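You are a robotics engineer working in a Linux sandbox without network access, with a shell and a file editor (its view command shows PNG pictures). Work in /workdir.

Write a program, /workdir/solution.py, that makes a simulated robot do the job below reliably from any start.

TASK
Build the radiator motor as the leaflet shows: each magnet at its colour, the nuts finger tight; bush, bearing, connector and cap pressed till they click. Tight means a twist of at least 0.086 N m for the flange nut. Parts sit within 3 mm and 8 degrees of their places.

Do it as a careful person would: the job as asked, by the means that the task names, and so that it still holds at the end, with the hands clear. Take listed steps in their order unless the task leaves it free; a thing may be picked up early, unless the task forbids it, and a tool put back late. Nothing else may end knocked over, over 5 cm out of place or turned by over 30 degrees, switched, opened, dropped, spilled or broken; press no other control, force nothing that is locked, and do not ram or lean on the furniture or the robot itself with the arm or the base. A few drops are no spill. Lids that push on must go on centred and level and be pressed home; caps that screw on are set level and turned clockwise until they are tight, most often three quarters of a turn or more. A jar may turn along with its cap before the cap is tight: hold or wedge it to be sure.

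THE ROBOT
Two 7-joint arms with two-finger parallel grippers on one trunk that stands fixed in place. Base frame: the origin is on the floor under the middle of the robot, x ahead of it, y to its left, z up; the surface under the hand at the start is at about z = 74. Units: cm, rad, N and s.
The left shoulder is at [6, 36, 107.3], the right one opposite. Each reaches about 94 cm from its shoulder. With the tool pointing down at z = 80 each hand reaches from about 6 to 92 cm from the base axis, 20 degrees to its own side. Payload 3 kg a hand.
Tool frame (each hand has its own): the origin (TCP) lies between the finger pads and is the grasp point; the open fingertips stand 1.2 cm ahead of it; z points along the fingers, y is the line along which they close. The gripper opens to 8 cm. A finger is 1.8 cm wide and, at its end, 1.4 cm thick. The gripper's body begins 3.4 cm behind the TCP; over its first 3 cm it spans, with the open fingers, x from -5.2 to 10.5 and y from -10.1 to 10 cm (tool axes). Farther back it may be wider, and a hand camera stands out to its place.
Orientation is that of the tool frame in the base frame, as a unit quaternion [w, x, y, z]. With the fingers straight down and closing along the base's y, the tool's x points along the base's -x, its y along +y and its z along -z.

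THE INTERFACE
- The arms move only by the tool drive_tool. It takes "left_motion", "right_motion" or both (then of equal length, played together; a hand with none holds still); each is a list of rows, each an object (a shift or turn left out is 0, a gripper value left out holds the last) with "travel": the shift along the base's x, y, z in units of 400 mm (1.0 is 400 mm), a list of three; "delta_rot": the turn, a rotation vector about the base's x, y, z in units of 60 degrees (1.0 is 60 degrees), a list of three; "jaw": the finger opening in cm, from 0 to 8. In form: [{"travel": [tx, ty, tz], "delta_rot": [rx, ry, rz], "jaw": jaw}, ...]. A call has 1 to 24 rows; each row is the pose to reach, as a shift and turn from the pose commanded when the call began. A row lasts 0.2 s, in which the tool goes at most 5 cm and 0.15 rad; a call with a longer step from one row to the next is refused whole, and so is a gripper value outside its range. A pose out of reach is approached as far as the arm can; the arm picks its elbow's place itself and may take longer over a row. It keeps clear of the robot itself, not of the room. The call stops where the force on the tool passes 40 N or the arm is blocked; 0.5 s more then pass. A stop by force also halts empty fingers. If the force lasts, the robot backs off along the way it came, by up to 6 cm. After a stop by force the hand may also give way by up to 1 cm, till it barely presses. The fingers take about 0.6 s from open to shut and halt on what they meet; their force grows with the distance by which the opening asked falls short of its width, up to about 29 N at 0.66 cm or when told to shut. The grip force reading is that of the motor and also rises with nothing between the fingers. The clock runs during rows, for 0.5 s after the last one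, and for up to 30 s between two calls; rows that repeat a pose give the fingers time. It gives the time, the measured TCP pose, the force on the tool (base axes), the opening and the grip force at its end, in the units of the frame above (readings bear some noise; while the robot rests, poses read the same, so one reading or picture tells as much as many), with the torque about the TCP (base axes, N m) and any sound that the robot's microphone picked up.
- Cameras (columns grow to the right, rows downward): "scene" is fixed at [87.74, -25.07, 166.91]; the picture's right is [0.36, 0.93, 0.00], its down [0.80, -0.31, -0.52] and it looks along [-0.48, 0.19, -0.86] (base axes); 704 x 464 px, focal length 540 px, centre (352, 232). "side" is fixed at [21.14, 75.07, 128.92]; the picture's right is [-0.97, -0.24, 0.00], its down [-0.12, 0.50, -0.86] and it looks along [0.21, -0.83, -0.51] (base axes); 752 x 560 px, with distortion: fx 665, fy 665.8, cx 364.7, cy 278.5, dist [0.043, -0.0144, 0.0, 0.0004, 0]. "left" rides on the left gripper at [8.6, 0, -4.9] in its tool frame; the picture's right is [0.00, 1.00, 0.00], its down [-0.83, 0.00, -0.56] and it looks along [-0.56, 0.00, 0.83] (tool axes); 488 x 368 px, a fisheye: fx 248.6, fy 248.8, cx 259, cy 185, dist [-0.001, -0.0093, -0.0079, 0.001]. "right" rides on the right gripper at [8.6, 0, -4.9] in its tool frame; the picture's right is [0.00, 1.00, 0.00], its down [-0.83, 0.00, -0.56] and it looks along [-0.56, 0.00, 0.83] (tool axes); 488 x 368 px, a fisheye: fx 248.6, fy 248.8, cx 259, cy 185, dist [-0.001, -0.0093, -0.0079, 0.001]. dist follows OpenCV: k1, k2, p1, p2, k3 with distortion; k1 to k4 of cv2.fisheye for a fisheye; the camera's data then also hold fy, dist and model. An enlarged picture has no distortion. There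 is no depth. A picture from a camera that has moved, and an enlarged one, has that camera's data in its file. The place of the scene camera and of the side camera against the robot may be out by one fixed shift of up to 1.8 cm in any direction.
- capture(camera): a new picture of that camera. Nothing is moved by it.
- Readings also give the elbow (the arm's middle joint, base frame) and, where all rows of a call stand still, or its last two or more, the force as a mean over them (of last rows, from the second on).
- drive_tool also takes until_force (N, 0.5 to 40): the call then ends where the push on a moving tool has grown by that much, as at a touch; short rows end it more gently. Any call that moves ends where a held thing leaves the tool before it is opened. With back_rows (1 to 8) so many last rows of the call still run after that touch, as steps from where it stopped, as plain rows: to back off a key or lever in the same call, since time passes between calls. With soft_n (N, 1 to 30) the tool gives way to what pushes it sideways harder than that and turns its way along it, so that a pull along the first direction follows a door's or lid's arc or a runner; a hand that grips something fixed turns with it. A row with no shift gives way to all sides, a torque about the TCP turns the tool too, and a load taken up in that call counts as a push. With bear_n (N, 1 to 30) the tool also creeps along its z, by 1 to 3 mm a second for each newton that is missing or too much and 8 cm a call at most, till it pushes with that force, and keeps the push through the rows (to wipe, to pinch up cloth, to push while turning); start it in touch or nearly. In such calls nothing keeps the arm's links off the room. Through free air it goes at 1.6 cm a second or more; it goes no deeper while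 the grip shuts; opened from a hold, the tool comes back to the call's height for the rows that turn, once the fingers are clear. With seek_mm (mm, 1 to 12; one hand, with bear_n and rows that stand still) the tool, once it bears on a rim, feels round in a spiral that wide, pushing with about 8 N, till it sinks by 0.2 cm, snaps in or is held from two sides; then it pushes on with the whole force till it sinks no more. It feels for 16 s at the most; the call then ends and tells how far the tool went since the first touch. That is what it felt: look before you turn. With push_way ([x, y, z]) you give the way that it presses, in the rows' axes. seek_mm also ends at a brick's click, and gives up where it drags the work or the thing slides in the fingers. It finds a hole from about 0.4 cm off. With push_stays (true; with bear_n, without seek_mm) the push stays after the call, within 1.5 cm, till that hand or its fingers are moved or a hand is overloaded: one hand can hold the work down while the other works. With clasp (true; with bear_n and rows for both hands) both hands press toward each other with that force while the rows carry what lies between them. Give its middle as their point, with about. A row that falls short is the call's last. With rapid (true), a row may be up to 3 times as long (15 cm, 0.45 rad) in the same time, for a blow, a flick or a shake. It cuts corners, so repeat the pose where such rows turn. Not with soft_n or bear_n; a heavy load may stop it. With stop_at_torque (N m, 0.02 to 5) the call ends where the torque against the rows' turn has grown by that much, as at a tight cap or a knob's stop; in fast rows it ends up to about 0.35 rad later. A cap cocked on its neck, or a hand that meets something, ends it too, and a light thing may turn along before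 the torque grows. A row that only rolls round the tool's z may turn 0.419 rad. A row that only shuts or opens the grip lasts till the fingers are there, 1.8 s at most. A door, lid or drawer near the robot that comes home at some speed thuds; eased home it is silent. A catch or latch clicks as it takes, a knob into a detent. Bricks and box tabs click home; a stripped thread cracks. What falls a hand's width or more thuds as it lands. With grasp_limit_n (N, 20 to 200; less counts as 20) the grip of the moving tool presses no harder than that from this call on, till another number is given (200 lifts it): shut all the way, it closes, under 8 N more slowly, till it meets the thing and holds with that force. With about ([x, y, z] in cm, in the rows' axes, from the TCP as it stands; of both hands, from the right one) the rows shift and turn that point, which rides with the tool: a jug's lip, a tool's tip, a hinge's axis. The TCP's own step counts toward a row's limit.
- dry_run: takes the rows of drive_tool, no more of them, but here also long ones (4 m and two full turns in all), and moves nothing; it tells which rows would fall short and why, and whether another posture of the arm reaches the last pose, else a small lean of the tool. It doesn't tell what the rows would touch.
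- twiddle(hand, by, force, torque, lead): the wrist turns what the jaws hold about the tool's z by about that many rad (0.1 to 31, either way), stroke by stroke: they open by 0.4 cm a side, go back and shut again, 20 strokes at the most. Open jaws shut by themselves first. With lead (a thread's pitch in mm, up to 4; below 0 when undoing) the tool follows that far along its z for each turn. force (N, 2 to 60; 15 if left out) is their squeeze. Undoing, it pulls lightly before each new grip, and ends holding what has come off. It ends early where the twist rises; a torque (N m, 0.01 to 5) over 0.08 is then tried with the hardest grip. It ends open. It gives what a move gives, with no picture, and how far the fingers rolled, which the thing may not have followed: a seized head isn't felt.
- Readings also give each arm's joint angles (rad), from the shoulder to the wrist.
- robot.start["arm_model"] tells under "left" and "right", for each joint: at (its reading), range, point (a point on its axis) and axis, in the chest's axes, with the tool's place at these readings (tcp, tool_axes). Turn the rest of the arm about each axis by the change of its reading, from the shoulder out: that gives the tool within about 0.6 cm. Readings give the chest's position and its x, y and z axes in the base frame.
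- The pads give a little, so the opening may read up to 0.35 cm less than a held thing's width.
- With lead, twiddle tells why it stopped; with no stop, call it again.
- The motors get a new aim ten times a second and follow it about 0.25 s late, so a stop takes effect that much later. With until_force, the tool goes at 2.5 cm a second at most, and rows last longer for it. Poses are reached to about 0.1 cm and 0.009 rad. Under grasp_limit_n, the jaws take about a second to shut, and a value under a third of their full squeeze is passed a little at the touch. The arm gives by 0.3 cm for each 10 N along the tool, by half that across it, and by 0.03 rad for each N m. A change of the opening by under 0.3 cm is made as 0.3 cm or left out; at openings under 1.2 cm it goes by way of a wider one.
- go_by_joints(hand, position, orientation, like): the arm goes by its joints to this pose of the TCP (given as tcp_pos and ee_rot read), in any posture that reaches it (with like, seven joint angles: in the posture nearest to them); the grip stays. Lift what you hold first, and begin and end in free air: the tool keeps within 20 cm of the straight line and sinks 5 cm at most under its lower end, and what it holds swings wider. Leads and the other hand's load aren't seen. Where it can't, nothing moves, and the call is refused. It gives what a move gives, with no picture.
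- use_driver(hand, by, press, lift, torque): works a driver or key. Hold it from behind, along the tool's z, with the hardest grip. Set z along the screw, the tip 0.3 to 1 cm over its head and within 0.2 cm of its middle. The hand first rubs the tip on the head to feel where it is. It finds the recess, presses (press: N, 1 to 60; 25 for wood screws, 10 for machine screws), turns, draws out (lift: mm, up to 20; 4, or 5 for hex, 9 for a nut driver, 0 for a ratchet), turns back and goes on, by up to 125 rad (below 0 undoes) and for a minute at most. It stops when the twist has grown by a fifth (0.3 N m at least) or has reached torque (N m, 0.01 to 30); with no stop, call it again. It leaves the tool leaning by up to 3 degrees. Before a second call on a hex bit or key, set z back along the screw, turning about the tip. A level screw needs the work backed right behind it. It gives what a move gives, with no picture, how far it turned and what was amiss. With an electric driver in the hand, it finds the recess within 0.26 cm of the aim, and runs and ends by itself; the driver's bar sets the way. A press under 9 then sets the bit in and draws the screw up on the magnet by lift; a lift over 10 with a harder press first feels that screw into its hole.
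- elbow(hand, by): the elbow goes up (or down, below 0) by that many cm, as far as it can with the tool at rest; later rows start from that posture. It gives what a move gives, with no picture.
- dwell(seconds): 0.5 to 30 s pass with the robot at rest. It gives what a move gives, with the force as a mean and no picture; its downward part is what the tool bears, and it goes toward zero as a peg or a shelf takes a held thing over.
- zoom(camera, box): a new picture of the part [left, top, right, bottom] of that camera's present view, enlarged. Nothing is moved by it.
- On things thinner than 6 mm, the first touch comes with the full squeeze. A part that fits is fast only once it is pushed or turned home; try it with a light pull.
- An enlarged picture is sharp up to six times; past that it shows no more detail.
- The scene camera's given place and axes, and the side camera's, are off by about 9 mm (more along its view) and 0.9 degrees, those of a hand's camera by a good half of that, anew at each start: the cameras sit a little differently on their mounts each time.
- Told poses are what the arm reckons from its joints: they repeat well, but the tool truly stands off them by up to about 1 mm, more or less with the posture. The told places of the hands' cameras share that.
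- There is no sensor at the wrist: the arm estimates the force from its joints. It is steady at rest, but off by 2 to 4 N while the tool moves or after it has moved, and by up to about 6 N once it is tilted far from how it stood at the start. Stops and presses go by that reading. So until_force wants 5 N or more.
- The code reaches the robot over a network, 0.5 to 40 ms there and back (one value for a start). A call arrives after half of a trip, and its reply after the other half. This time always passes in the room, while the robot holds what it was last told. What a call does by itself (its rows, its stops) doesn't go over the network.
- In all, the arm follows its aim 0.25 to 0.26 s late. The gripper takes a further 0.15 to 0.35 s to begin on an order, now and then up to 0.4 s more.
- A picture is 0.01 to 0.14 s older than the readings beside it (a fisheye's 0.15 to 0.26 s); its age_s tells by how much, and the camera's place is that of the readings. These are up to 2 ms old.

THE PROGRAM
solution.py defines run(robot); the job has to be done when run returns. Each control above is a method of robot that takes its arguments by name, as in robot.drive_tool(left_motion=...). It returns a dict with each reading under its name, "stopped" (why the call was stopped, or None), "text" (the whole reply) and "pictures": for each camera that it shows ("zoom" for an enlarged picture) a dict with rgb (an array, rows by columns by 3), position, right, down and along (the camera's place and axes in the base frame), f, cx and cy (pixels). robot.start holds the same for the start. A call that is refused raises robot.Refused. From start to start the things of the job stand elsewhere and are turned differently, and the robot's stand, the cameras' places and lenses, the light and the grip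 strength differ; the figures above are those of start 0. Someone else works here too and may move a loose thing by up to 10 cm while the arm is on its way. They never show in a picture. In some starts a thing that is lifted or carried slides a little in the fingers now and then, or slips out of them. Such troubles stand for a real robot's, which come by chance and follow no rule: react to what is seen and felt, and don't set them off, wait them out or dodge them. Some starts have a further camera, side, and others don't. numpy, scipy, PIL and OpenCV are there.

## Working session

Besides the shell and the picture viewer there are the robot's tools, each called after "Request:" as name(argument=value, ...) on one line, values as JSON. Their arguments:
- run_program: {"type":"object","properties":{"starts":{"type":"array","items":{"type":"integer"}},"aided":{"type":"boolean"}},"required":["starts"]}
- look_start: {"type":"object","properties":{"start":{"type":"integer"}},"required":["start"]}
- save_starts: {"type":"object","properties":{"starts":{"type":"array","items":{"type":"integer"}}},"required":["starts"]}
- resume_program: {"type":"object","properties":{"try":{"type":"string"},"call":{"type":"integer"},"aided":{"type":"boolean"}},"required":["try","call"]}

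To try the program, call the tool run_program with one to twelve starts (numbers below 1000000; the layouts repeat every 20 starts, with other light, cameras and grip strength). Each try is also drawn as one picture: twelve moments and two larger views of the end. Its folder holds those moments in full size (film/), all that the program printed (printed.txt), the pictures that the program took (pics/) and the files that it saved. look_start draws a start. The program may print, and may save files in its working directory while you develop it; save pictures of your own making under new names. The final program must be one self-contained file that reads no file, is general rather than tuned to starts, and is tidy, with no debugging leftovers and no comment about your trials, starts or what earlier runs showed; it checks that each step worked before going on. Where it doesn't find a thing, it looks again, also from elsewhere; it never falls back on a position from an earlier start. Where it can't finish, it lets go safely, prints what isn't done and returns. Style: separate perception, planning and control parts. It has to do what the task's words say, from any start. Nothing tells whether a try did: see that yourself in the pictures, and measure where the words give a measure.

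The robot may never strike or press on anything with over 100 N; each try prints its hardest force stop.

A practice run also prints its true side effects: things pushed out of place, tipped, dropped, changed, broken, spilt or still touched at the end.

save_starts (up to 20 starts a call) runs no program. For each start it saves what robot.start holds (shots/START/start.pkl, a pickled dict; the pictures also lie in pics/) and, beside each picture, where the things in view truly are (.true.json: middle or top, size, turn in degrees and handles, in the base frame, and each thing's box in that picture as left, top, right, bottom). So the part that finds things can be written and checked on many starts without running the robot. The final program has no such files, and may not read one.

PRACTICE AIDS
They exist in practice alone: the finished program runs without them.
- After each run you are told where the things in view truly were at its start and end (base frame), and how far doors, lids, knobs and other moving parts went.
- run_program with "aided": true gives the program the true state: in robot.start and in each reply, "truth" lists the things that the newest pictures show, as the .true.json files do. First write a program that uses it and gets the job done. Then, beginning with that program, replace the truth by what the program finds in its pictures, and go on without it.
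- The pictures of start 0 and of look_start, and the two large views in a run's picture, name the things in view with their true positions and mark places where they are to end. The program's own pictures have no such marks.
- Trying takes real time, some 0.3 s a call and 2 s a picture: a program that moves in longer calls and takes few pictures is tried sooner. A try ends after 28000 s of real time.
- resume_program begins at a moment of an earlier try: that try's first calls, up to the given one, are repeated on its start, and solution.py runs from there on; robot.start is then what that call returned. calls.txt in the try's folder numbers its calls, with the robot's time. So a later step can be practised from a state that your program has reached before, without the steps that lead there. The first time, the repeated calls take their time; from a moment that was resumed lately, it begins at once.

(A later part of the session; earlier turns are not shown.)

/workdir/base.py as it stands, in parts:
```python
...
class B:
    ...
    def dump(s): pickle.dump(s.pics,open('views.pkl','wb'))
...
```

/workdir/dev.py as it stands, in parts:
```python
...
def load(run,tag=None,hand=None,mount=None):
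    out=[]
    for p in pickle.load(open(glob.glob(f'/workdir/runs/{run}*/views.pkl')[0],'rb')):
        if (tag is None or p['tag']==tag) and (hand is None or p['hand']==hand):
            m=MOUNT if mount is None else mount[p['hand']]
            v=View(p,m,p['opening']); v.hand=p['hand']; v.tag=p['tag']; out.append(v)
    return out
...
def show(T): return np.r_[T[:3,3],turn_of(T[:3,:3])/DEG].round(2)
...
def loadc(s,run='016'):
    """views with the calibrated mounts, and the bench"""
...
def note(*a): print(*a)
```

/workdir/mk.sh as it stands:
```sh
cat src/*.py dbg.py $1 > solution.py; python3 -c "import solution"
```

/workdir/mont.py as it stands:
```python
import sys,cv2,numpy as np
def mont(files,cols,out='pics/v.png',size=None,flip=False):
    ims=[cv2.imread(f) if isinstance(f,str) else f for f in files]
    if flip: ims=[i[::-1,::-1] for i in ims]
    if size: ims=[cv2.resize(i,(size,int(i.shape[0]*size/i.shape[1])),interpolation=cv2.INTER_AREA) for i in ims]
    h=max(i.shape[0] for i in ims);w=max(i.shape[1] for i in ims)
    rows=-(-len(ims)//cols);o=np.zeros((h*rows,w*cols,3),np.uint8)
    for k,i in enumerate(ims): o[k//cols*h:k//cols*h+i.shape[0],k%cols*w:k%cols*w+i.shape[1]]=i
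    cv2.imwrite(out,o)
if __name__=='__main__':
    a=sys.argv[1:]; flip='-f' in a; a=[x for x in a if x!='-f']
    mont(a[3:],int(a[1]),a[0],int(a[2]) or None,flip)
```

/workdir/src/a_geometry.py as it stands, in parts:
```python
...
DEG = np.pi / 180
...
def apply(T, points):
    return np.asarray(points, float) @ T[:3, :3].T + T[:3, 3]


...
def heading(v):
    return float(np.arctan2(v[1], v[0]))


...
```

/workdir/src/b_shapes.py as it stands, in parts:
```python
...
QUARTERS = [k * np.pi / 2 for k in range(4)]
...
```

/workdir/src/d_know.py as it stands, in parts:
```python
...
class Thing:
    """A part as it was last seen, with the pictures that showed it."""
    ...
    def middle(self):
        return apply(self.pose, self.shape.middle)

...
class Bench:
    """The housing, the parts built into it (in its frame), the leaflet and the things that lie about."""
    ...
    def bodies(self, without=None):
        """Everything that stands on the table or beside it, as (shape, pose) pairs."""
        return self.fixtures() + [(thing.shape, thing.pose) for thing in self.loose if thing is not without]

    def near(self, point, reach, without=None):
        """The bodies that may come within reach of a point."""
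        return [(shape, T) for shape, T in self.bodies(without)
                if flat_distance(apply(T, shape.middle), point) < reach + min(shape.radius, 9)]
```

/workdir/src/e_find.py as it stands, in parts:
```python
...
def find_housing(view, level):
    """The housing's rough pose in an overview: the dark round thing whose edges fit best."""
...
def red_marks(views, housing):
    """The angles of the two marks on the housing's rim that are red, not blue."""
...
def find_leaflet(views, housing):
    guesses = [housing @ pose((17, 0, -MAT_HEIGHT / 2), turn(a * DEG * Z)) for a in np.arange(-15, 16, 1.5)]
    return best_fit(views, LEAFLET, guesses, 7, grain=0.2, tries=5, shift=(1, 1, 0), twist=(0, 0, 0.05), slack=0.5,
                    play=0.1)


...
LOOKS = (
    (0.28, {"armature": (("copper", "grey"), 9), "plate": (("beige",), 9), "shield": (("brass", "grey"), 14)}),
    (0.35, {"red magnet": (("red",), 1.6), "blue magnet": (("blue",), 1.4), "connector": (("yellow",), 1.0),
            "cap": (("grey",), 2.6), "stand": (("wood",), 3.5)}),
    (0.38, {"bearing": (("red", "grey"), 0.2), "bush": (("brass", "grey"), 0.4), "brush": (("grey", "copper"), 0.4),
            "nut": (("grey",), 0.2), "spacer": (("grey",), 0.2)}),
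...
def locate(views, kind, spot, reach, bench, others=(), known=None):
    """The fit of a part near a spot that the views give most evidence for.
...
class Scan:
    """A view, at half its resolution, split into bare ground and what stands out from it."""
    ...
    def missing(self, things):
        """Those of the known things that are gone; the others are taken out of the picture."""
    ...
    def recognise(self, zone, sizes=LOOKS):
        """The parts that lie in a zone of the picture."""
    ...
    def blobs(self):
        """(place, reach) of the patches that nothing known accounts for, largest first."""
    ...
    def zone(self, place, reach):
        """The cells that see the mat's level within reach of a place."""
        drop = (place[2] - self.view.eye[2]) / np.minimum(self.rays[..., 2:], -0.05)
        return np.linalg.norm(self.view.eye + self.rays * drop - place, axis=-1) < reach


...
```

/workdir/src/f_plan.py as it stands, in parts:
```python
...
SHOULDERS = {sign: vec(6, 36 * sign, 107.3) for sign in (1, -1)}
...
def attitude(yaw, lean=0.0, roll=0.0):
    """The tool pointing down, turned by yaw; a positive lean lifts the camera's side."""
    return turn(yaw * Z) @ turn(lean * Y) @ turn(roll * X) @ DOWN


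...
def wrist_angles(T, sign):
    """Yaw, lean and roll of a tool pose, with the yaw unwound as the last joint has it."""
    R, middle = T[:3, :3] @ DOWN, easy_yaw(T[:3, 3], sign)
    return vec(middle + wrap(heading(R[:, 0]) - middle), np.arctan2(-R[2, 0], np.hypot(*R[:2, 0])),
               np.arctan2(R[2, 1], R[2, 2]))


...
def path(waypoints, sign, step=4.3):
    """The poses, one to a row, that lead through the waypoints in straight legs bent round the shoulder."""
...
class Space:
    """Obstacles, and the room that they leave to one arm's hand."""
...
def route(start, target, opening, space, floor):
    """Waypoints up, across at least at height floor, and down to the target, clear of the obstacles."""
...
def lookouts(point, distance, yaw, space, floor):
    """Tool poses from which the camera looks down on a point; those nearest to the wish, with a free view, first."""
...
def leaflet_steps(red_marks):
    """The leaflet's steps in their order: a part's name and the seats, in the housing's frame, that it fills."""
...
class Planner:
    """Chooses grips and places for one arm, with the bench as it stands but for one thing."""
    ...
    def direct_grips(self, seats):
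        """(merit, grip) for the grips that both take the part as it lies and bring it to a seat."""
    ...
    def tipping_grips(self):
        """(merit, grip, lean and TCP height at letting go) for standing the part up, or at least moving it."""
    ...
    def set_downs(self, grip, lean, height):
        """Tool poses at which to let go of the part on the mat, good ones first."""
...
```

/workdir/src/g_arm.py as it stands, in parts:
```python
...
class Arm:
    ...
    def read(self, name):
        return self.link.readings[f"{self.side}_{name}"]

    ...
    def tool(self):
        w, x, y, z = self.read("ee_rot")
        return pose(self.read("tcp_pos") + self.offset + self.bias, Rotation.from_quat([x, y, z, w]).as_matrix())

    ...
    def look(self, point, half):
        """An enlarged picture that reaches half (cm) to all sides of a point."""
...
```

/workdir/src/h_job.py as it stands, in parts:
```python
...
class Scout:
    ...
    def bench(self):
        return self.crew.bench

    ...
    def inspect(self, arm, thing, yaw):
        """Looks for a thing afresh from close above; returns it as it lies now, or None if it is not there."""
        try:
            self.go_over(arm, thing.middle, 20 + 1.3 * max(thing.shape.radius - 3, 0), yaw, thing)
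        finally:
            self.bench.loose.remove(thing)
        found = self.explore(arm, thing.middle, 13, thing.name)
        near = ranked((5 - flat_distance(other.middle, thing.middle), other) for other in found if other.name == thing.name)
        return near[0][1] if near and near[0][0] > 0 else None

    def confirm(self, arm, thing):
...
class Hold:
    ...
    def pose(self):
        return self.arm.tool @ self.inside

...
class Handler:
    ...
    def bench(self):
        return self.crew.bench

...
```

```bash
cd /workdir && cat > t7.py <<'EOF'
from dev import *
for s in map(int,sys.argv[1:]):
    V,H=loadc(s); b=Bench(H,find_leaflet([V[0],V[5]],H).pose); f=f'cache/loose{s}.pkl'
    print('==',s,show(H)[:2],np.round(np.array(red_marks(V[1:5]+V[6:10],H))/DEG), show(find_housing(V[0],74.9))[:2])
    t0=time.time(); out=[]
    for v in V:
        if v.tag=='tile':
            sc=Scan(v,b); g=sc.missing(b.loose); th=sc.recognise(sc.zone(v.point,22),LOOKS[:2]); b.loose+=th
            out.append(f"{[t.name for t in g] or ''} {[(t.name,round(float(t.score),2)) for t in th]} blobs {len(sc.blobs())}")
    print(' | '.join(out),round(time.time()-t0))
    if not os.path.exists(f):
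        for v in V:
            if v.tag=='run' and v.tool[2,3]>86.2:
                sc=Scan(v,b); sc.missing(b.loose); b.loose+=sc.recognise(sc.zone(v.point,9))
        pickle.dump([(t.name,t.pose) for t in b.loose],open(f,'wb'))
    b.loose=[Thing(*a) for a in pickle.load(open(f,'rb'))]
    print(collections.Counter(t.name for t in b.loose))
    for name,seats in leaflet_steps(QUARTERS[1::2]):
        for t in [t for t in b.loose if t.name==name]:
            if not seats: break
            sign=1 if t.middle[1]>0 else -1; t0=time.time()
            P=Planner(b,t,sign); d=P.direct_grips(seats); msg=''
            lo=next(lookouts(t.middle,20,heading(t.middle-SHOULDERS[sign]),P.space,H[2,3]+10.5),None)
            if lo is None: msg+=' NO LOOK'
            if not d:
                tg=P.tipping_grips()
                if tg:
                    sd=next(P.set_downs(*tg[0][1:]),None)
                    msg+=f' tip {tg[0][0]:.1f} w{tg[0][1].width:.2f} {np.round(wrist_angles(t.pose@tg[0][1].tool,sign)/DEG)} rel {tg[0][2]/DEG:.0f} {None if sd is None else sd[:2,3].round()}'; d=tg
                else: msg+=' NO GRIP'
            elif d[0][0]<0.3: msg+=f' low {d[0][0]:.2f}'
            if d and lo is not None:
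                pre=t.pose@d[0][1].tool@pose(-3.5*Z); sp=Space(b.bodies(),sign)
                for a,c in ((pose((40,38*sign,104),attitude(0)),lo),(lo,pre),(pre,pose(apply(H,10*Z),attitude(0)))):
                    r=route(a,c,4,sp,H[2,3]+12)
                    if r is None or len(r)>3: msg+=f' route {r and len(r)}'
            if msg: print('  ',name,t.middle.round(1),round(t.tilt/DEG),msg,round(time.time()-t0,1))
            b.loose.remove(t); b.built.append(Thing(name,seats.pop(0)))
EOF
export OMP_NUM_THREADS=1; (python3 t7.py 20 21 22 23 > /tmp/a 2>&1 & python3 t7.py 24 25 26 28 29 > /tmp/b 2>&1; wait); cat /tmp/a /tmp/b | cut -c1-700
```

```text
== 20 [51.98 -2.  ] [ 90. 270.] [52.   -2.01]
 [('red magnet', 0.82), ('blue magnet', 0.69)] blobs 3 |  [('shield', 0.79)] blobs 1 |  [('plate', 0.67)] blobs 0 |  [('armature', 0.49), ('red magnet', 0.77), ('blue magnet', 0.68)] blobs 1 |  [('connector', 0.75)] blobs 9 |  [('stand', 0.57)] blobs 4 |  [] blobs 2 |  [('cap', 0.65)] blobs 5 17
Counter({'nut': 4, 'brush': 3, 'red magnet': 2, 'blue magnet': 2, 'shield': 1, 'plate': 1, 'armature': 1, 'connector': 1, 'stand': 1, 'cap': 1, 'bush': 1, 'spacer': 1, 'bearing': 1})
   red magnet [32.7 13.8 74.6] 85  NO GRIP 0.0
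   blue magnet [31.8 20.  75.3] 0  tip 2.4 w0.60 [-57.  -0.   0.] rel 0 [40. 20.] 0.3
   brush [ 53.6 -22.1  75.4] 0  tip 2.4 w2.02 [75. -0.  0.] rel 0 [ 50. -26.] 0.4
   spacer [ 31.2 -32.4  74.2] 0  tip 1.8 w1.70 [45. 16. -0.] rel 16 [ 40. -32.] 0.5
   nut [ 33.7 -44.2  74.4] 0  tip 2.4 w1.21 [27.  8. -0.] rel 8 [ 40. -32.] 0.3
   nut [ 33.1 -27.8  74.3] 0  tip 2.4 w1.21 [34.  8. -0.] rel 8 [ 40. -28.] 0.4
   nut [ 30.8 -19.6  74.4] 0  tip 2.4 w1.21 [94. -0.  0.] rel 0 [ 40. -25.] 0.4
   connector [ 32.8 -13.2  74.6] 99  tip -8.6 w2.60 [-2.  0.  9.] rel 0 [ 40. -14.] 0.5
== 21 [47.1  -2.04] [ 90. 270.] [47.09 -2.02]
 [('red magnet', 0.86), ('blue magnet', 0.71)] blobs 3 |  [('shield', 0.83)] blobs 2 |  [] blobs 1 |  [('plate', 0.43), ('blue magnet', 0.81), ('red magnet', 0.59)] blobs 2 |  [('stand', 0.7), ('connector', 0.69)] blobs 10 |  [('armature', 0.5)] blobs 2 |  [] blobs 2 |  [('cap', 0.66)] blobs 4 23
Counter({'brush': 4, 'red magnet': 2, 'blue magnet': 2, 'nut': 2, 'shield': 1, 'plate': 1, 'stand': 1, 'connector': 1, 'armature': 1, 'cap': 1, 'bush': 1, 'bearing': 1})
   red magnet [30.9 14.5 76.7] 8  tip 2.4 w5.48 [-69.  -0.   4.] rel 8 [35.  6.] 0.4
   blue magnet [26.5 20.7 75.6] 0  tip 2.3 w5.48 [-11.  16.  -0.] rel 16 [37. 24.] 0.3
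   armature [ 65.9 -33.2  77.7] 0  route 5 0.2
   brush [ 52.8 -38.3  75.4] 35  tip 2.3 w0.88 [111. -24. -10.] rel 8 [ 51. -32.] 0.4
   brush [ 28.4 -19.8  74.7] 0  tip 1.8 w0.88 [19.  8. -0.] rel 8 [ 39. -24.] 0.4
   brush [32.7 -2.4 75.6] 0  tip 2.3 w2.02 [18. -0.  0.] rel 0 [ 35. -10.] 0.5
   bearing [ 27.6 -16.   74.6] 0  tip 2.3 w2.60 [30.  8. -0.] rel 8 [ 35. -10.] 0.7
   nut [ 30.4 -24.   75.5] 0  tip 2.4 w1.21 [56. 16. -0.] rel 16 [ 35. -20.] 0.3
   connector [ 24.8 -10.5  74.9] 92  tip 0.7 w1.97 [228. -24.  -2.] rel 52 [ 34. -10.] 0.5
== 22 [52.17 -1.94] [ 90. 270.] [52.16 -1.88]
 [('red magnet', 0.79), ('blue magnet', 0.67)] blobs 2 |  [('shield', 0.81)] blobs 1 |  [('plate', 0.6)] blobs 0 |  [('armature', 0.48), ('blue magnet', 0.82), ('red magnet', 0.65)] blobs 0 |  [] blobs 12 |  [('connector', 0.69), ('cap', 0.66), ('stand', 0.61)] blobs 2 |  [] blobs 2 |  [] blobs 6 16
Counter({'brush': 4, 'nut': 3, 'red magnet': 2, 'blue magnet': 2, 'shield': 1, 'plate': 1, 'armature': 1, 'connector': 1, 'cap': 1, 'stand': 1, 'spacer': 1, 'bearing': 1, 'bush': 1})
   blue magnet [32.4 11.8 74.9] 89  tip 0.4 w5.48 [-109.  -24.    8.] rel 56 [39. 13.] 0.3
   spacer [ 32.1 -44.8  74.4] 0  tip 2.0 w1.70 [-0.  8. -0.] rel 8 [ 40. -32.] 0.5
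   nut [ 31.4 -34.8  74.5] 0  tip 2.3 w1.21 [ 9. 16. -0.] rel 16 [ 40. -32.] 0.3
   connector [ 66.  -35.5  74.8] 93  tip 0.5 w1.97 [-21. -24.  -3.] rel 48 [ 57. -31.] 0.4
== 23 [47.22  2.98] [ 90. 270.] [47.24  3.  ]
 [('red magnet', 0.84), ('blue magnet', 0.75), ('blue magnet', 0.73)] blobs 4 |  [('shield', 0.79)] blobs 2 |  [('plate', 0.62)] blobs 1 |  [('connector', 0.77), ('red magnet', 0.7)] blobs 2 |  [('armature', 0.47), ('cap', 0.68)] blobs 8 |  [] blobs 3 |  [] blobs 3 |  [] blobs 4 19
Counter({'brush': 4, 'nut': 4, 'red magnet': 2, 'blue magnet': 2, 'shield': 1, 'plate': 1, 'connector': 1, 'armature': 1, 'cap': 1, 'spacer': 1, 'bush': 1, 'bearing': 1})
   bush [ 67.1 -28.7  74.5] 0  route 5 0.2
   blue magnet [27.3 23.7 75.5] 0  tip 2.3 w0.60 [11. 16. -0.] rel 16 [35. 18.] 0.4
   brush [28.4  5.  74.6] 0  tip 1.9 w0.88 [-41.  -0.   0.] rel 0 [35. 12.] 0.5
   brush [ 35.1 -36.1  74.6] 0  tip 2.3 w2.02 [ 94. -16.   0.] rel -16 [ 41. -19.] 0.4
   brush [ 27.6 -18.2  74.6] 0  tip 2.3 w2.02 [151. -16.  -0.] rel -16 [ 41. -17.] 0.4
   cap [ 27.2 -26.2  74.5] 0  tip 2.3 w4.00 [30. 24. -0.] rel 24 [ 37. -25.] 0.9
   connector [35.1  2.4 75.6] 97  tip -8.8 w2.60 [-21.  -8.  -7.] rel 0 [35. 11.] 0.9
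== 24 [47.    3.12] [ 90. 270.] [46.95  3.17]
 [('shield', 0.42), ('blue magnet', 0.73), ('red magnet', 0.69), ('blue magnet', 0.68)] blobs 3 |  [] blobs 3 |  [('plate', 0.5)] blobs 1 |  [('red magnet', 0.72)] blobs 4 |  [('stand', 0.64), ('connector', 0.6)] blobs 12 |  [('cap', 0.71)] blobs 2 |  [('armature', 0.52)] blobs 0 |  [] blobs 2 29
Counter({'blue magnet': 2, 'red magnet': 2, 'shield': 1, 'plate': 1, 'stand': 1, 'connector': 1, 'cap': 1, 'armature': 1, 'nut': 1, 'brush': 1})
   red magnet [30.5 36.2 76.4] 0  tip 2.3 w0.60 [20. 16. -0.] rel 16 [35. 16.] 0.3
   blue magnet [35.5 27.7 76.4] 0  tip 2.4 w5.48 [-90.  -0.   0.] rel 0 [39. 31.] 0.3
   blue magnet [28.5 25.5 75.2] 77  tip 1.2 w5.48 [ 45.  39. -14.] rel -32 [35. 20.] 0.1
   brush [ 28.2 -27.1  74.6] 0  tip 2.1 w2.02 [-21.  24.  -0.] rel 24 [ 41. -27.] 0.3
   connector [ 52.9 -17.6  75.6] 89  tip 0.9 w1.97 [-48. -24.  -1.] rel 52 [ 50. -22.] 0.6
== 25 [52.14 -1.95] [ 90. 270.] [52.12 -1.84]
 [('shield', 0.88), ('red magnet', 0.81), ('blue magnet', 0.67)] blobs 2 |  [] blobs 4 |  [('plate', 0.67)] blobs 2 |  [('armature', 0.52), ('blue magnet', 0.76), ('red magnet', 0.76)] blobs 3 |  [('cap', 0.6)] blobs 9 |  [('connector', 0.65), ('stand', 0.56)] blobs 1 |  [] blobs 5 |  [] blobs 6 23
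Counter({'nut': 4, 'brush': 3, 'red magnet': 2, 'blue magnet': 2, 'shield': 1, 'plate': 1, 'armature': 1, 'cap': 1, 'connector': 1, 'stand': 1, 'bearing': 1, 'bush': 1, 'spacer': 1})
   red magnet [51.7 40.8 75.5] 0  tip 2.2 w5.48 [-105.   32.    0.] rel 32 [52. 28.] 0.7
   brush [ 49.6 -41.6  74.7] 177  tip -9.1 w0.88 [ 89. -24.   2.] rel 48 [ 51. -31.] 0.4
   brush [ 58.2 -39.4  74.6] 0  tip 2.4 w2.02 [95. -0.  0.] rel 0 [ 56. -32.] 0.3
   brush [ 31.7 -26.8  74.6] 0  tip 2.2 w0.88 [10.  8. -0.] rel 8 [ 40. -26.] 0.3
   nut [ 39.9 -40.5  74.7] 93  tip -6.1 w1.56 [-42. -16.   0.] rel 56 [ 41. -31.] 0.3
   cap [ 31.3 -32.3  74.6] 0  tip 2.4 w4.00 [45. 16. -0.] rel 16 [ 40. -32.] 0.8
   connector [ 65.9 -34.1  75.2] 92  NO GRIP 0.3
== 26 [ 52.04 -11.99] [ 90. 270.] [ 52.   -11.98]
 [('red magnet', 0.68)] blobs 3 |  [] blobs 2 |  [('shield', 0.75), ('plate', 0.45)] blobs 1 |  [('red magnet', 0.77), ('blue magnet', 0.69), ('blue magnet', 0.64)] blobs 3 |  [('armature', 0.47)] blobs 5 |  [('stand', 0.55)] blobs 5 |  [('connector', 0.72)] blobs 8 |  [('cap', 0.6)] blobs 6 17
Counter({'brush': 3, 'red magnet': 2, 'blue magnet': 2, 'nut': 2, 'shield': 1, 'plate': 1, 'armature': 1, 'stand': 1, 'connector': 1, 'cap': 1, 'spacer': 1, 'bush': 1, 'bearing': 1})
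   brush [ 64.7 -32.1  75.2] 43  tip 1.5 w0.88 [-10.  24.   1.] rel -20 [ 52. -40.] 0.4
   bearing [ 32.8 -34.   74.5] 0  tip 2.2 w2.60 [30. 16. -0.] rel 16 [ 40. -36.] 0.7
   connector [ 60.6 -39.7  75.6] 95  tip -8.1 w2.60 [104.  -0.   5.] rel 0 [ 56. -40.] 0.4
== 28 [47.06  3.11] [ 90. 270.] [46.85  3.04]
 [('shield', 0.75), ('blue magnet', 0.82), ('red magnet', 0.81), ('blue magnet', 0.74)] blobs 3 |  [] blobs 3 |  [('plate', 0.42)] blobs 1 |  [('red magnet', 0.8), ('cap', 0.72), ('connector', 0.59)] blobs 1 |  [('connector', 0.5)] blobs 12 |  [('armature', 0.46), ('stand', 0.6)] blobs 2 |  [] blobs 1 |  [] blobs 4 27
Counter({'brush': 3, 'nut': 3, 'blue magnet': 2, 'red magnet': 2, 'connector': 2, 'shield': 1, 'plate': 1, 'cap': 1, 'armature': 1, 'stand': 1})
   blue magnet [26.5 28.8 75.5] 0  tip 2.2 w0.60 [-78.  32.   0.] rel 32 [35. 19.] 0.4
   blue magnet [35.5 27.6 76.4] 0  tip 2.4 w5.48 [-90.  -0.   0.] rel 0 [39. 29.] 0.3
   brush [ 26.6 -22.4  74.6] 0  tip 2.1 w2.02 [159. -24.  -0.] rel -24 [ 39. -25.] 0.4
   nut [ 32.1 -21.2  75.4] 0  tip 2.4 w1.21 [47. -0.  0.] rel 0 [ 37. -21.] 0.3
   nut [ 27.3 -16.4  74.5] 0  tip 2.4 w1.21 [54.  8. -0.] rel 8 [ 37. -21.] 0.4
   connector [ 27.4 -10.   75.4] 166  NO GRIP 0.5
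== 29 [52.14 -2.07] [ 90. 270.] [52.12 -2.09]
 [('red magnet', 0.82), ('blue magnet', 0.73)] blobs 2 |  [('shield', 0.73)] blobs 1 |  [('plate', 0.68)] blobs 0 |  [('red magnet', 0.83), ('blue magnet', 0.65)] blobs 0 |  [] blobs 9 |  [('connector', 0.8), ('stand', 0.49)] blobs 5 |  [('armature', 0.58)] blobs 3 |  [('cap', 0.65)] blobs 5 17
Counter({'nut': 4, 'brush': 3, 'red magnet': 2, 'blue magnet': 2, 'shield': 1, 'plate': 1, 'connector': 1, 'stand': 1, 'armature': 1, 'cap': 1, 'bush': 1, 'bearing': 1})
   bush [ 32.8 -27.9  74.5] 0  tip 2.4 w2.00 [45.  8. -0.] rel 8 [ 40. -10.] 0.9
   connector [ 63.6 -21.3  75.8] 87  tip 0.8 w1.97 [-52. -24. -10.] rel 52 [ 57. -29.] 0.7
```

```bash
cd /workdir && python3 - <<'EOF'
p='src/h_job.py'; s=open(p).read()
s=s.replace('''        return near[0][1] if near and near[0][0] > 0 else None
''','''        if not near or near[0][0] < 0:
            return None
        thing = near[0][1]
        if thing.name not in LOOKS[-1][1]:
            thing.views = [arm.look(thing.middle, thing.shape.radius + 1.5)]
            others = self.bench.near(thing.middle, 10, thing)
            thing.pose = locate(thing.views, thing.kind, thing.middle, 0.7, self.bench, others, thing.pose).pose
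        note("top", thing.name, show(thing.pose), round(thing.tilt / DEG))
        return thing
''')
open(p,'w').write(s)
EOF
sh mk.sh; git add -A src dbg.py dev.py >/dev/null; git commit -qm "full job draft"
```

```text
bash: git: command not found
bash: git: command not found
```

Request:
run_program(starts=[40,42,43])

```text
start 40: the program ran to its end; ended at 706 s after 565 calls; force stops 0; side effects: none; picture: runs/017_start40/film.png
truly, at the start (base frame, cm): red field magnet middle [43.3, 31.3, 76.3], turned 77.0 degrees; blue field magnet middle [40.6, 22.5, 76.3], turned -90.0 degrees; red field magnet middle [32.8, 13.8, 74.7], turned 10.0 degrees; blue field magnet middle [31.9, 20.0, 75.4], turned -147.0 degrees; rewound armature middle [33.7, -7.0, 77.5], turned -2.0 degrees; brush plate middle [54.5, 13.5, 75.7], turned -90.0 degrees; carbon brush middle [57.2, -32.5, 75.4], turned -75.0 degrees; carbon brush middle [34.4, -0.4, 75.1], turned 177.0 degrees; carbon brush middle [63.6, -17.1, 75.4], turned -68.0 degrees; carbon brush middle [53.6, -22.2, 75.4], turned 164.0 degrees; nylon spacer middle [31.3, -32.4, 74.3], turned -118.0 degrees; motor end shield middle [59.5, 30.0, 75.7], turned -64.0 degrees; bronze bush middle [37.6, -40.8, 74.5], turned 112.0 degrees; shaft bearing middle [63.8, -29.0, 75.3], turned 56.0 degrees; flange nut middle [39.1, -18.0, 75.3], turned -90.0 degrees; flange nut middle [30.8, -19.7, 74.4], turned 4.0 degrees
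truly, at the end (base frame, cm): red field magnet middle [52.1, 2.1, 77.5], turned 91.0 degrees; blue field magnet middle [40.6, 22.5, 76.3], turned -90.0 degrees; red field magnet middle [40.2, 14.1, 75.5], turned -89.0 degrees; blue field magnet middle [31.9, 20.0, 75.4], turned -147.0 degrees; rewound armature middle [33.7, -7.0, 77.5], turned -2.0 degrees; brush plate middle [54.5, 13.5, 75.7], turned -90.0 degrees; carbon brush middle [57.2, -32.5, 75.4], turned -75.0 degrees; carbon brush middle [34.4, -0.4, 75.1], turned 178.0 degrees; carbon brush middle [63.6, -17.1, 75.4], turned -68.0 degrees; carbon brush middle [53.6, -22.2, 75.4], turned 164.0 degrees; nylon spacer middle [31.3, -32.4, 74.3], turned -118.0 degrees; motor end shield middle [59.5, 30.1, 75.7], turned -64.0 degrees; bronze bush middle [52.1, -2.0, 75.8], turned 169.0 degrees; shaft bearing middle [63.8, -29.0, 75.3], turned 56.0 degrees; flange nut middle [39.1, -18.0, 75.3], turned -90.0 degrees; flange nut middle [30.8, -19.7, 74.4], turned 4.0 degrees
ut 2.81 41.5 [-1.4 -2.3  1.4]
[486 v109] put down [-0.01 -0.    0.03] [-0.9 -0.6 -0.6]
[492 v110] found red magnet [40.2 14.  75.6] t90 0.73;
[493 v111] top red magnet [38.74 13.98 75.32 -6.74 90.33 -6.03] 91
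[495 v111] stand up -8.06 2.88 [-89.59  -0.    -0.53] [40.19 13.96 76.5 ] [-90.  -0.   0.]
[496 v111] elbow left 8.6 [22.8, 31.0, 134.81] [0.002, 0.344, 0.644, 2.217, -0.323, 1.157, 0.003]
[498 v112] two red magnet [38.75 13.97 75.34 -7.25 89.99 -6.54] [-0.02 -0.01  0.01  0.02 -0.31 -0.66] 0.8
[503 v112] at grasp [ 0.01 -0.03  0.03] [-1.4 -0.5 -0.2] [-89.56  -0.66  -0.21]
[504 v112] shut 2.81 40.7 [-1.1 -0.5 -0.1]
[507 v112] put down [-0.03  0.01  0.18] [ 0.2 -0.4  3.5]
[513 v113] found red magnet [40.2 14.  75.6] t90 0.73;
[514 v114] top red magnet [38.69 13.97 75.25 -5.52 90.   -5.96] 90
[516 v114] stand up -8.24 2.88 [-90.29  -0.    -0.12] [40.19 13.97 76.53] [-90.  -0.   0.]
[518 v115] two red magnet [38.69 13.95 75.34 -6.59 90.   -7.14] [-0.09 -0.02  0.    0.07  0.06 -1.43] 0.8
[522 v115] at grasp [ 0.03  0.01 -0.  ] [ 0.  -0.7 -0.6] [-90.36  -1.43  -0.17]
[523 v115] shut 2.81 40.5 [ 0.2 -0.3 -0.1]
[526 v115] put down [ 0.03  0.01 -0.02] [-1.7 -0.4 -0.1]
[532 v116] found red magnet [40.2 14.1 75.6] t90 0.73;
[533 v117] top red magnet [38.78 14.   75.32 -6.51 90.39 -6.45] 91
[535 v117] stand up -8.07 2.88 [-90.    -0.    -0.56] [40.19 13.96 76.51] [-90.  -0.   0.]
[536 v117] elbow left 10.0 [21.81, 29.18, 135.1] [0.192, 0.312, 0.454, 2.213, -0.255, 1.152, -0.042]
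[538 v118] two red magnet [38.78 14.   75.33 -6.94 90.02 -6.88] [-0.01  0.    0.    0.03 -0.35 -0.56] 0.8
[540 v118] at grasp [0.01 0.02 0.07] [-0.5 -2.4  0.7] [-89.98  -0.56  -0.21]
[541 v118] shut 2.81 40.9 [-0.4 -2.4  0.5]
[544 v118] put down [-0.01 -0.03 -0.01] [-0.4 -1.2 -0.2]
[550 v119] found red magnet [40.2 14.  75.6] t90 0.72;
[551 v120] top red magnet [38.75 13.95 75.32 -6.34 90.32 -6.34] 90
[553 v120] stand up -8.05 2.88 [-90.03   0.    -0.48] [40.19 13.96 76.5 ] [-90.  -0.   0.]
[555 v121] two red magnet [38.75 13.95 75.35 -6.91 90.06 -6.89] [-0.03 -0.01 -0.    0.01 -0.23 -0.71] 0.8
[557 v121] at grasp [ 0.01 -0.01  0.01] [-0.7 -2.8 -0.3] [-90.01  -0.71  -0.25]
[558 v121] shut 2.81 43.0 [-0.8 -2.7 -0.4]
[561 v121] put down [0.05 0.02 0.04] [-1.7 -3.1 -0.1]
Stopped, as the red magnet could not be taken. Not fitted: 1 x red magnet, 2 x blue magnet, 1 x armature, 1 x plate, 4 x brush, 1 x spacer, 1 x bearing, 1 x shield, 4 x nut, 1 x cap, 1 x connector.
[565 v121] cpu 95 t 706.5

start 42: the program ran to its end; ended at 834 s after 616 calls; force stops 0; side effects: none; picture: runs/017_start42/film.png
truly, at the start (base frame, cm): red field magnet middle [46.1, 31.7, 76.3], turned 81.0 degrees; blue field magnet middle [40.6, 22.5, 76.3], turned -90.0 degrees; red field magnet middle [40.6, 10.5, 76.3], turned -90.0 degrees; blue field magnet middle [32.4, 11.7, 74.6], turned -16.0 degrees; rewound armature middle [33.6, 0.6, 77.5], turned -64.0 degrees; brush plate middle [54.5, 13.5, 75.7], turned -90.0 degrees; carbon brush middle [38.8, -37.0, 75.4], turned -77.0 degrees; carbon brush middle [50.2, -35.1, 75.4], turned 90.0 degrees; carbon brush middle [51.0, -21.5, 75.4], turned 133.0 degrees; carbon brush middle [43.9, -15.4, 75.4],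 turned 19.0 degrees; nylon spacer middle [32.0, -44.9, 74.3], turned 117.0 degrees; motor end shield middle [63.0, 27.6, 75.7], turned 152.0 degrees; bronze bush middle [42.8, -21.7, 75.4], turned -89.0 degrees; shaft bearing middle [48.5, -42.1, 74.4], turned -125.0 degrees; flange nut middle [39.1, -18.0, 75.3], turned -90.0 degrees; flange nut middle [31.8, -19.0, 74.4], turned 136.0 degrees
truly, at the end (base frame, cm): red field magnet middle [52.2, 2.1, 77.5], turned 90.0 degrees; blue field magnet middle [48.1, -1.9, 77.5], turned -180.0 degrees; red field magnet middle [52.1, -6.0, 77.5], turned -90.0 degrees; blue field magnet middle [40.1, 12.1, 75.5], turned 90.0 degrees; rewound armature middle [33.6, 0.6, 77.5], turned -64.0 degrees; brush plate middle [54.5, 13.5, 75.7], turned -90.0 degrees; carbon brush middle [38.8, -37.0, 75.4], turned -77.0 degrees; carbon brush middle [50.2, -35.1, 75.4], turned 90.0 degrees; carbon brush middle [51.0, -21.5, 75.4], turned 133.0 degrees; carbon brush middle [43.9, -15.4, 75.4], turned 19.0 degrees; nylon spacer middle [32.0, -44.9, 74.3], turned 117.0 degrees; motor end shield middle [63.0, 27.6, 75.7], turned 152.0 degrees; bronze bush middle [52.1, -2.0, 75.8], turned -19.0 degrees; shaft bearing middle [48.5, -42.1, 74.4], turned -125.0 degrees; flange nut middle [39.1, -18.0, 75.3], turned -90.0 degrees; flange nut middle [31.8, -19.0, 74.4], turned 136.0 degrees
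[537 v119] shut 2.81 32.8 [ 1.9 -0.1  0.3]
[540 v119] put down [-0.01  0.05 -0.02] [-1.4  0.1  1.4]
[546 v120] found blue magnet [40.3 12.  75.5] t90 0.73;
[547 v121] top blue magnet [38.85 11.97 75.21 -6.61 89.99 -6.75] 90
[549 v121] stand up -7.92 2.88 [-90.1    0.    -0.17] [40.24 11.97 76.37] [-90.  -0.   0.]
[550 v121] elbow left 8.4 [23.08, 29.79, 134.39] [0.091, 0.363, 0.6, 2.173, -0.319, 1.178, 0.0]
[552 v122] two blue magnet [38.83 11.96 75.19 -6.68 89.82 -6.86] [ 0.02 -0.01 -0.02  0.04 -0.17 -0.12] 0.83
[554 v122] at grasp [-0.01 -0.01 -0.05] [0.4 0.3 2. ] [-90.11  -0.12   0.  ]
[555 v122] shut 2.81 33.8 [0.4 0.1 2.1]
[558 v122] put down [ 0.01 -0.03  0.03] [-1.8  0.   1.4]
[564 v123] found blue magnet [40.4 12.  75.5] t90 0.73;
[565 v124] top blue magnet [38.89 12.   75.19 -6.62 89.9  -6.75] 90
[567 v124] stand up -7.97 2.88 [-90.09  -0.    -0.07] [40.24 11.97 76.38] [-90.  -0.   0.]
[569 v125] two blue magnet [38.88 11.97 75.21 -6.67 89.81 -6.87] [-0.01 -0.03 -0.01  0.05 -0.08 -0.11] 0.83
[571 v125] at grasp [-0.   -0.01 -0.02] [-1.5  1.4  1.2] [-90.13  -0.11   0.02]
[572 v125] shut 2.81 32.8 [-1.4  1.4  1.2]
[575 v125] put down [0.   0.02 0.05] [ 1.2 -0.3 -0.3]
[581 v126] found blue magnet [40.3 11.8 75.5] t90 0.78;
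[582 v127] top blue magnet [38.82 11.93 75.18  7.89 89.76  7.83] 90
[584 v127] stand up -8.01 2.88 [-90.03   0.    -0.01] [40.24 12.1  76.4 ] [-90.  -0.   0.]
[586 v128] two blue magnet [38.84 11.91 75.16  7.38 89.71  7.3 ] [ 0.01 -0.02  0.02  0.01 -0.08 -0.66] 0.89
[588 v128] at grasp [-0.03  0.01  0.05] [0.6 1.1 0.7] [-90.06  -0.66   0.07]
[589 v128] shut 2.84 33.4 [0.9 1.  0.7]
[592 v128] put down [0.   0.03 0.  ] [ 1.9 -1.1  0.5]
[598 v129] found blue magnet [40.3 12.  75.5] t90 0.77;
[599 v130] top blue magnet [38.79 12.05 75.18  8.1  89.76  7.74] 90
[601 v130] stand up -8.04 2.88 [-90.23  -0.    -0.04] [40.24 12.1  76.41] [-90.  -0.   0.]
[602 v130] elbow left 9.7 [20.89, 27.11, 134.9] [0.408, 0.312, 0.276, 2.178, -0.204, 1.152, -0.093]
[604 v131] two blue magnet [38.79 12.04 75.16  7.5  89.72  7.06] [ 0.01 -0.01 -0.    0.04 -0.09 -0.81] 0.89
[608 v131] at grasp [-0.05  0.01 -0.01] [-0.7  1.5  1.9] [-90.29  -0.81   0.04]
[609 v131] shut 2.81 33.5 [-0.7  1.5  1.9]
[612 v131] put down [-0.02 -0.03  0.23] [-1.1  0.9  3. ]
Stopped, as the blue magnet could not be taken. Not fitted: 1 x blue magnet, 1 x armature, 1 x plate, 4 x brush, 1 x spacer, 1 x bearing, 1 x shield, 4 x nut, 1 x cap, 1 x connector.
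[616 v131] cpu 153 t 834.1

start 43: the program ran to its end; ended at 152 s after 108 calls; force stops 0; side effects: none; picture: runs/017_start43/film.png
truly, at the start (base frame, cm): red field magnet middle [40.9, 34.7, 76.3], turned -164.0 degrees; blue field magnet middle [35.6, 27.5, 76.3], turned -90.0 degrees; red field magnet middle [32.7, 10.7, 76.3], turned 42.0 degrees; blue field magnet middle [27.2, 23.7, 75.4], turned -79.0 degrees; rewound armature middle [51.1, -13.0, 78.4], turned -90.0 degrees; brush plate middle [52.4, 17.3, 75.7], turned 94.0 degrees; carbon brush middle [27.4, -18.2, 74.5], turned -119.0 degrees; carbon brush middle [28.3, 5.0, 74.5], turned 139.0 degrees; carbon brush middle [57.0, -20.4, 75.4], turned 48.0 degrees; carbon brush middle [35.0, -36.1, 74.5], turned -176.0 degrees; nylon spacer middle [59.3, -36.2, 74.3], turned -64.0 degrees; motor end shield middle [58.1, 33.8, 75.7], turned 77.0 degrees; bronze bush middle [66.9, -28.7, 74.5], turned -168.0 degrees; shaft bearing middle [44.7, -26.2, 75.3], turned -176.0 degrees; flange nut middle [34.1, -13.0, 75.3], turned -90.0 degrees; flange nut middle [32.9, -19.4, 75.3], turned 38.0 degrees
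truly, at the end (base frame, cm): red field magnet middle [40.9, 34.7, 76.3], turned -164.0 degrees; blue field magnet middle [35.6, 27.5, 76.3], turned -90.0 degrees; red field magnet middle [32.7, 10.7, 76.3], turned 42.0 degrees; blue field magnet middle [27.2, 23.7, 75.4], turned -79.0 degrees; rewound armature middle [51.1, -13.0, 78.4], turned -90.0 degrees; brush plate middle [52.4, 17.3, 75.7], turned 94.0 degrees; carbon brush middle [27.4, -18.2, 74.5], turned -119.0 degrees; carbon brush middle [28.3, 5.0, 74.5], turned 139.0 degrees; carbon brush middle [57.0, -20.4, 75.4], turned 48.0 degrees; carbon brush middle [35.0, -36.1, 74.5], turned -176.0 degrees; nylon spacer middle [59.3, -36.2, 74.3], turned -64.0 degrees; motor end shield middle [58.1, 33.8, 75.7], turned 77.0 degrees; bronze bush middle [47.1, 3.0, 75.8], turned -123.0 degrees; shaft bearing middle [44.7, -26.2, 75.3], turned -176.0 degrees; flange nut middle [34.1, -13.0, 75.3], turned -90.0 degrees; flange nut middle [32.9, -19.4, 75.3], turned 38.0 degrees
[15 v4] calibrated left [47.1   3.   74.75 -0.04  0.02 -0.1 ] 0.67
[26 v9] calibrated right [47.06  3.07 75.12 -0.08 -0.11  0.36] 0.74
[26 v9] bench [47.06  3.07 75.12  0.    0.    0.13] [61.18  0.48 74.67  0.    0.    1.07] [-0.04  0.07  0.37] [1.5707963267948966, 4.71238898038469]
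[36 v17] puzzle [28.18  4.65 75.12] 1.3
[37 v18] found armature [ 51.  -12.9  78.6] t0 0.47; cap [ 27.1 -26.3  74.7] t0 0.65; nut [ 34.1 -13.   75.6] t0 0.76; nut [ 32.9 -19.4  75.6] t0 0.59; brush [ 27.5 -18.2  74.8] t0 0.58; bearing [ 44.8 -26.1  75.5] t0 0.66; nut [ 39.4 -31.7  75.6] t0 0.62; connector [34.9  2.4 75.8] t89 0.75; brush [ 35.1 -36.1  74.8] t0 0.78;
[43 v22] found brush [ 57.  -20.4  75.7] t0 0.74; bush [ 67.  -28.7  74.7] t0 0.58; spacer [ 59.4 -36.3  74.5] t0 0.60;
[46 v23] found
[50 v25] found nut [ 42.4 -38.5  74.7] t0 0.70;
[57 v29] found blue magnet [35.6 27.5 76.5] t0 0.79; red magnet [32.7 10.8 76.6] t0 0.77; blue magnet [27.2 23.8 75.7] t0 0.72; brush [28.2  5.1 74.8] t0 0.62; plate [52.3 17.3 76. ] t0 0.66; red magnet [40.9 34.7 76.6] t0 0.88;
[61 v31] found shield [58.  33.8 76. ] t0 0.65;
[65 v33] puzzle [73.34 48.21 75.12] 1.1
[66 v34] puzzle [40.97 36.42 75.12] 0.4
[66 v34] found
[69 v35] found
[74 v37] found bush [ 66.9 -28.7  74.7] t0 0.71;
[74 v37] top bush [ 66.89 -28.7   74.21   0.     0.    -0.03] 0
[77 v38] two bush [ 66.89 -28.69  74.21   0.     0.    -0.04] [-0.    0.02 -0.01  0.    0.   -0.01] 0.77
[83 v38] at grasp [0.01 0.04 0.03] [ 0.4 -1.5  0.5] [44.96 -0.    0.  ]
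[84 v38] shut 1.88 31.8 [ 0.6 -1.6  0.5]
[87 v39] held [-0.01  0.03  0.03] [ 0.01 -0.09  0.  ] 0.72
[88 v40] motor [-0.03  0.05 -0.03 -0.22 -0.08  0.31] 0.65
[93 v40] down 0 [-0.01  0.    0.2 ] [-0.1 -1.1  1.8] 1.88
[94 v40] press 12 [-0.01  0.01  0.17] [-0.6 -2.6 11.8] 0
[95 v40] press 21 [-0.01  0.02 -0.22] [-3.5 -5.8 22.1] 1
[100 v41] motor [-0.03  0.09 -0.03 -0.18 -0.04  0.35] 0.66
[100 v41] CHECK bush [-0.03 -0.05  0.16 -0.57 -0.46 -0.04] 0.61
Fitted: bush.
Stopped, as the left camera cannot get a view. Not fitted: 2 x red magnet, 2 x blue magnet, 1 x armature, 1 x plate, 4 x brush, 1 x spacer, 1 x bearing, 1 x shield, 4 x nut, 1 x cap, 1 x connector.
[108 v41] cpu 49 t 151.5
```

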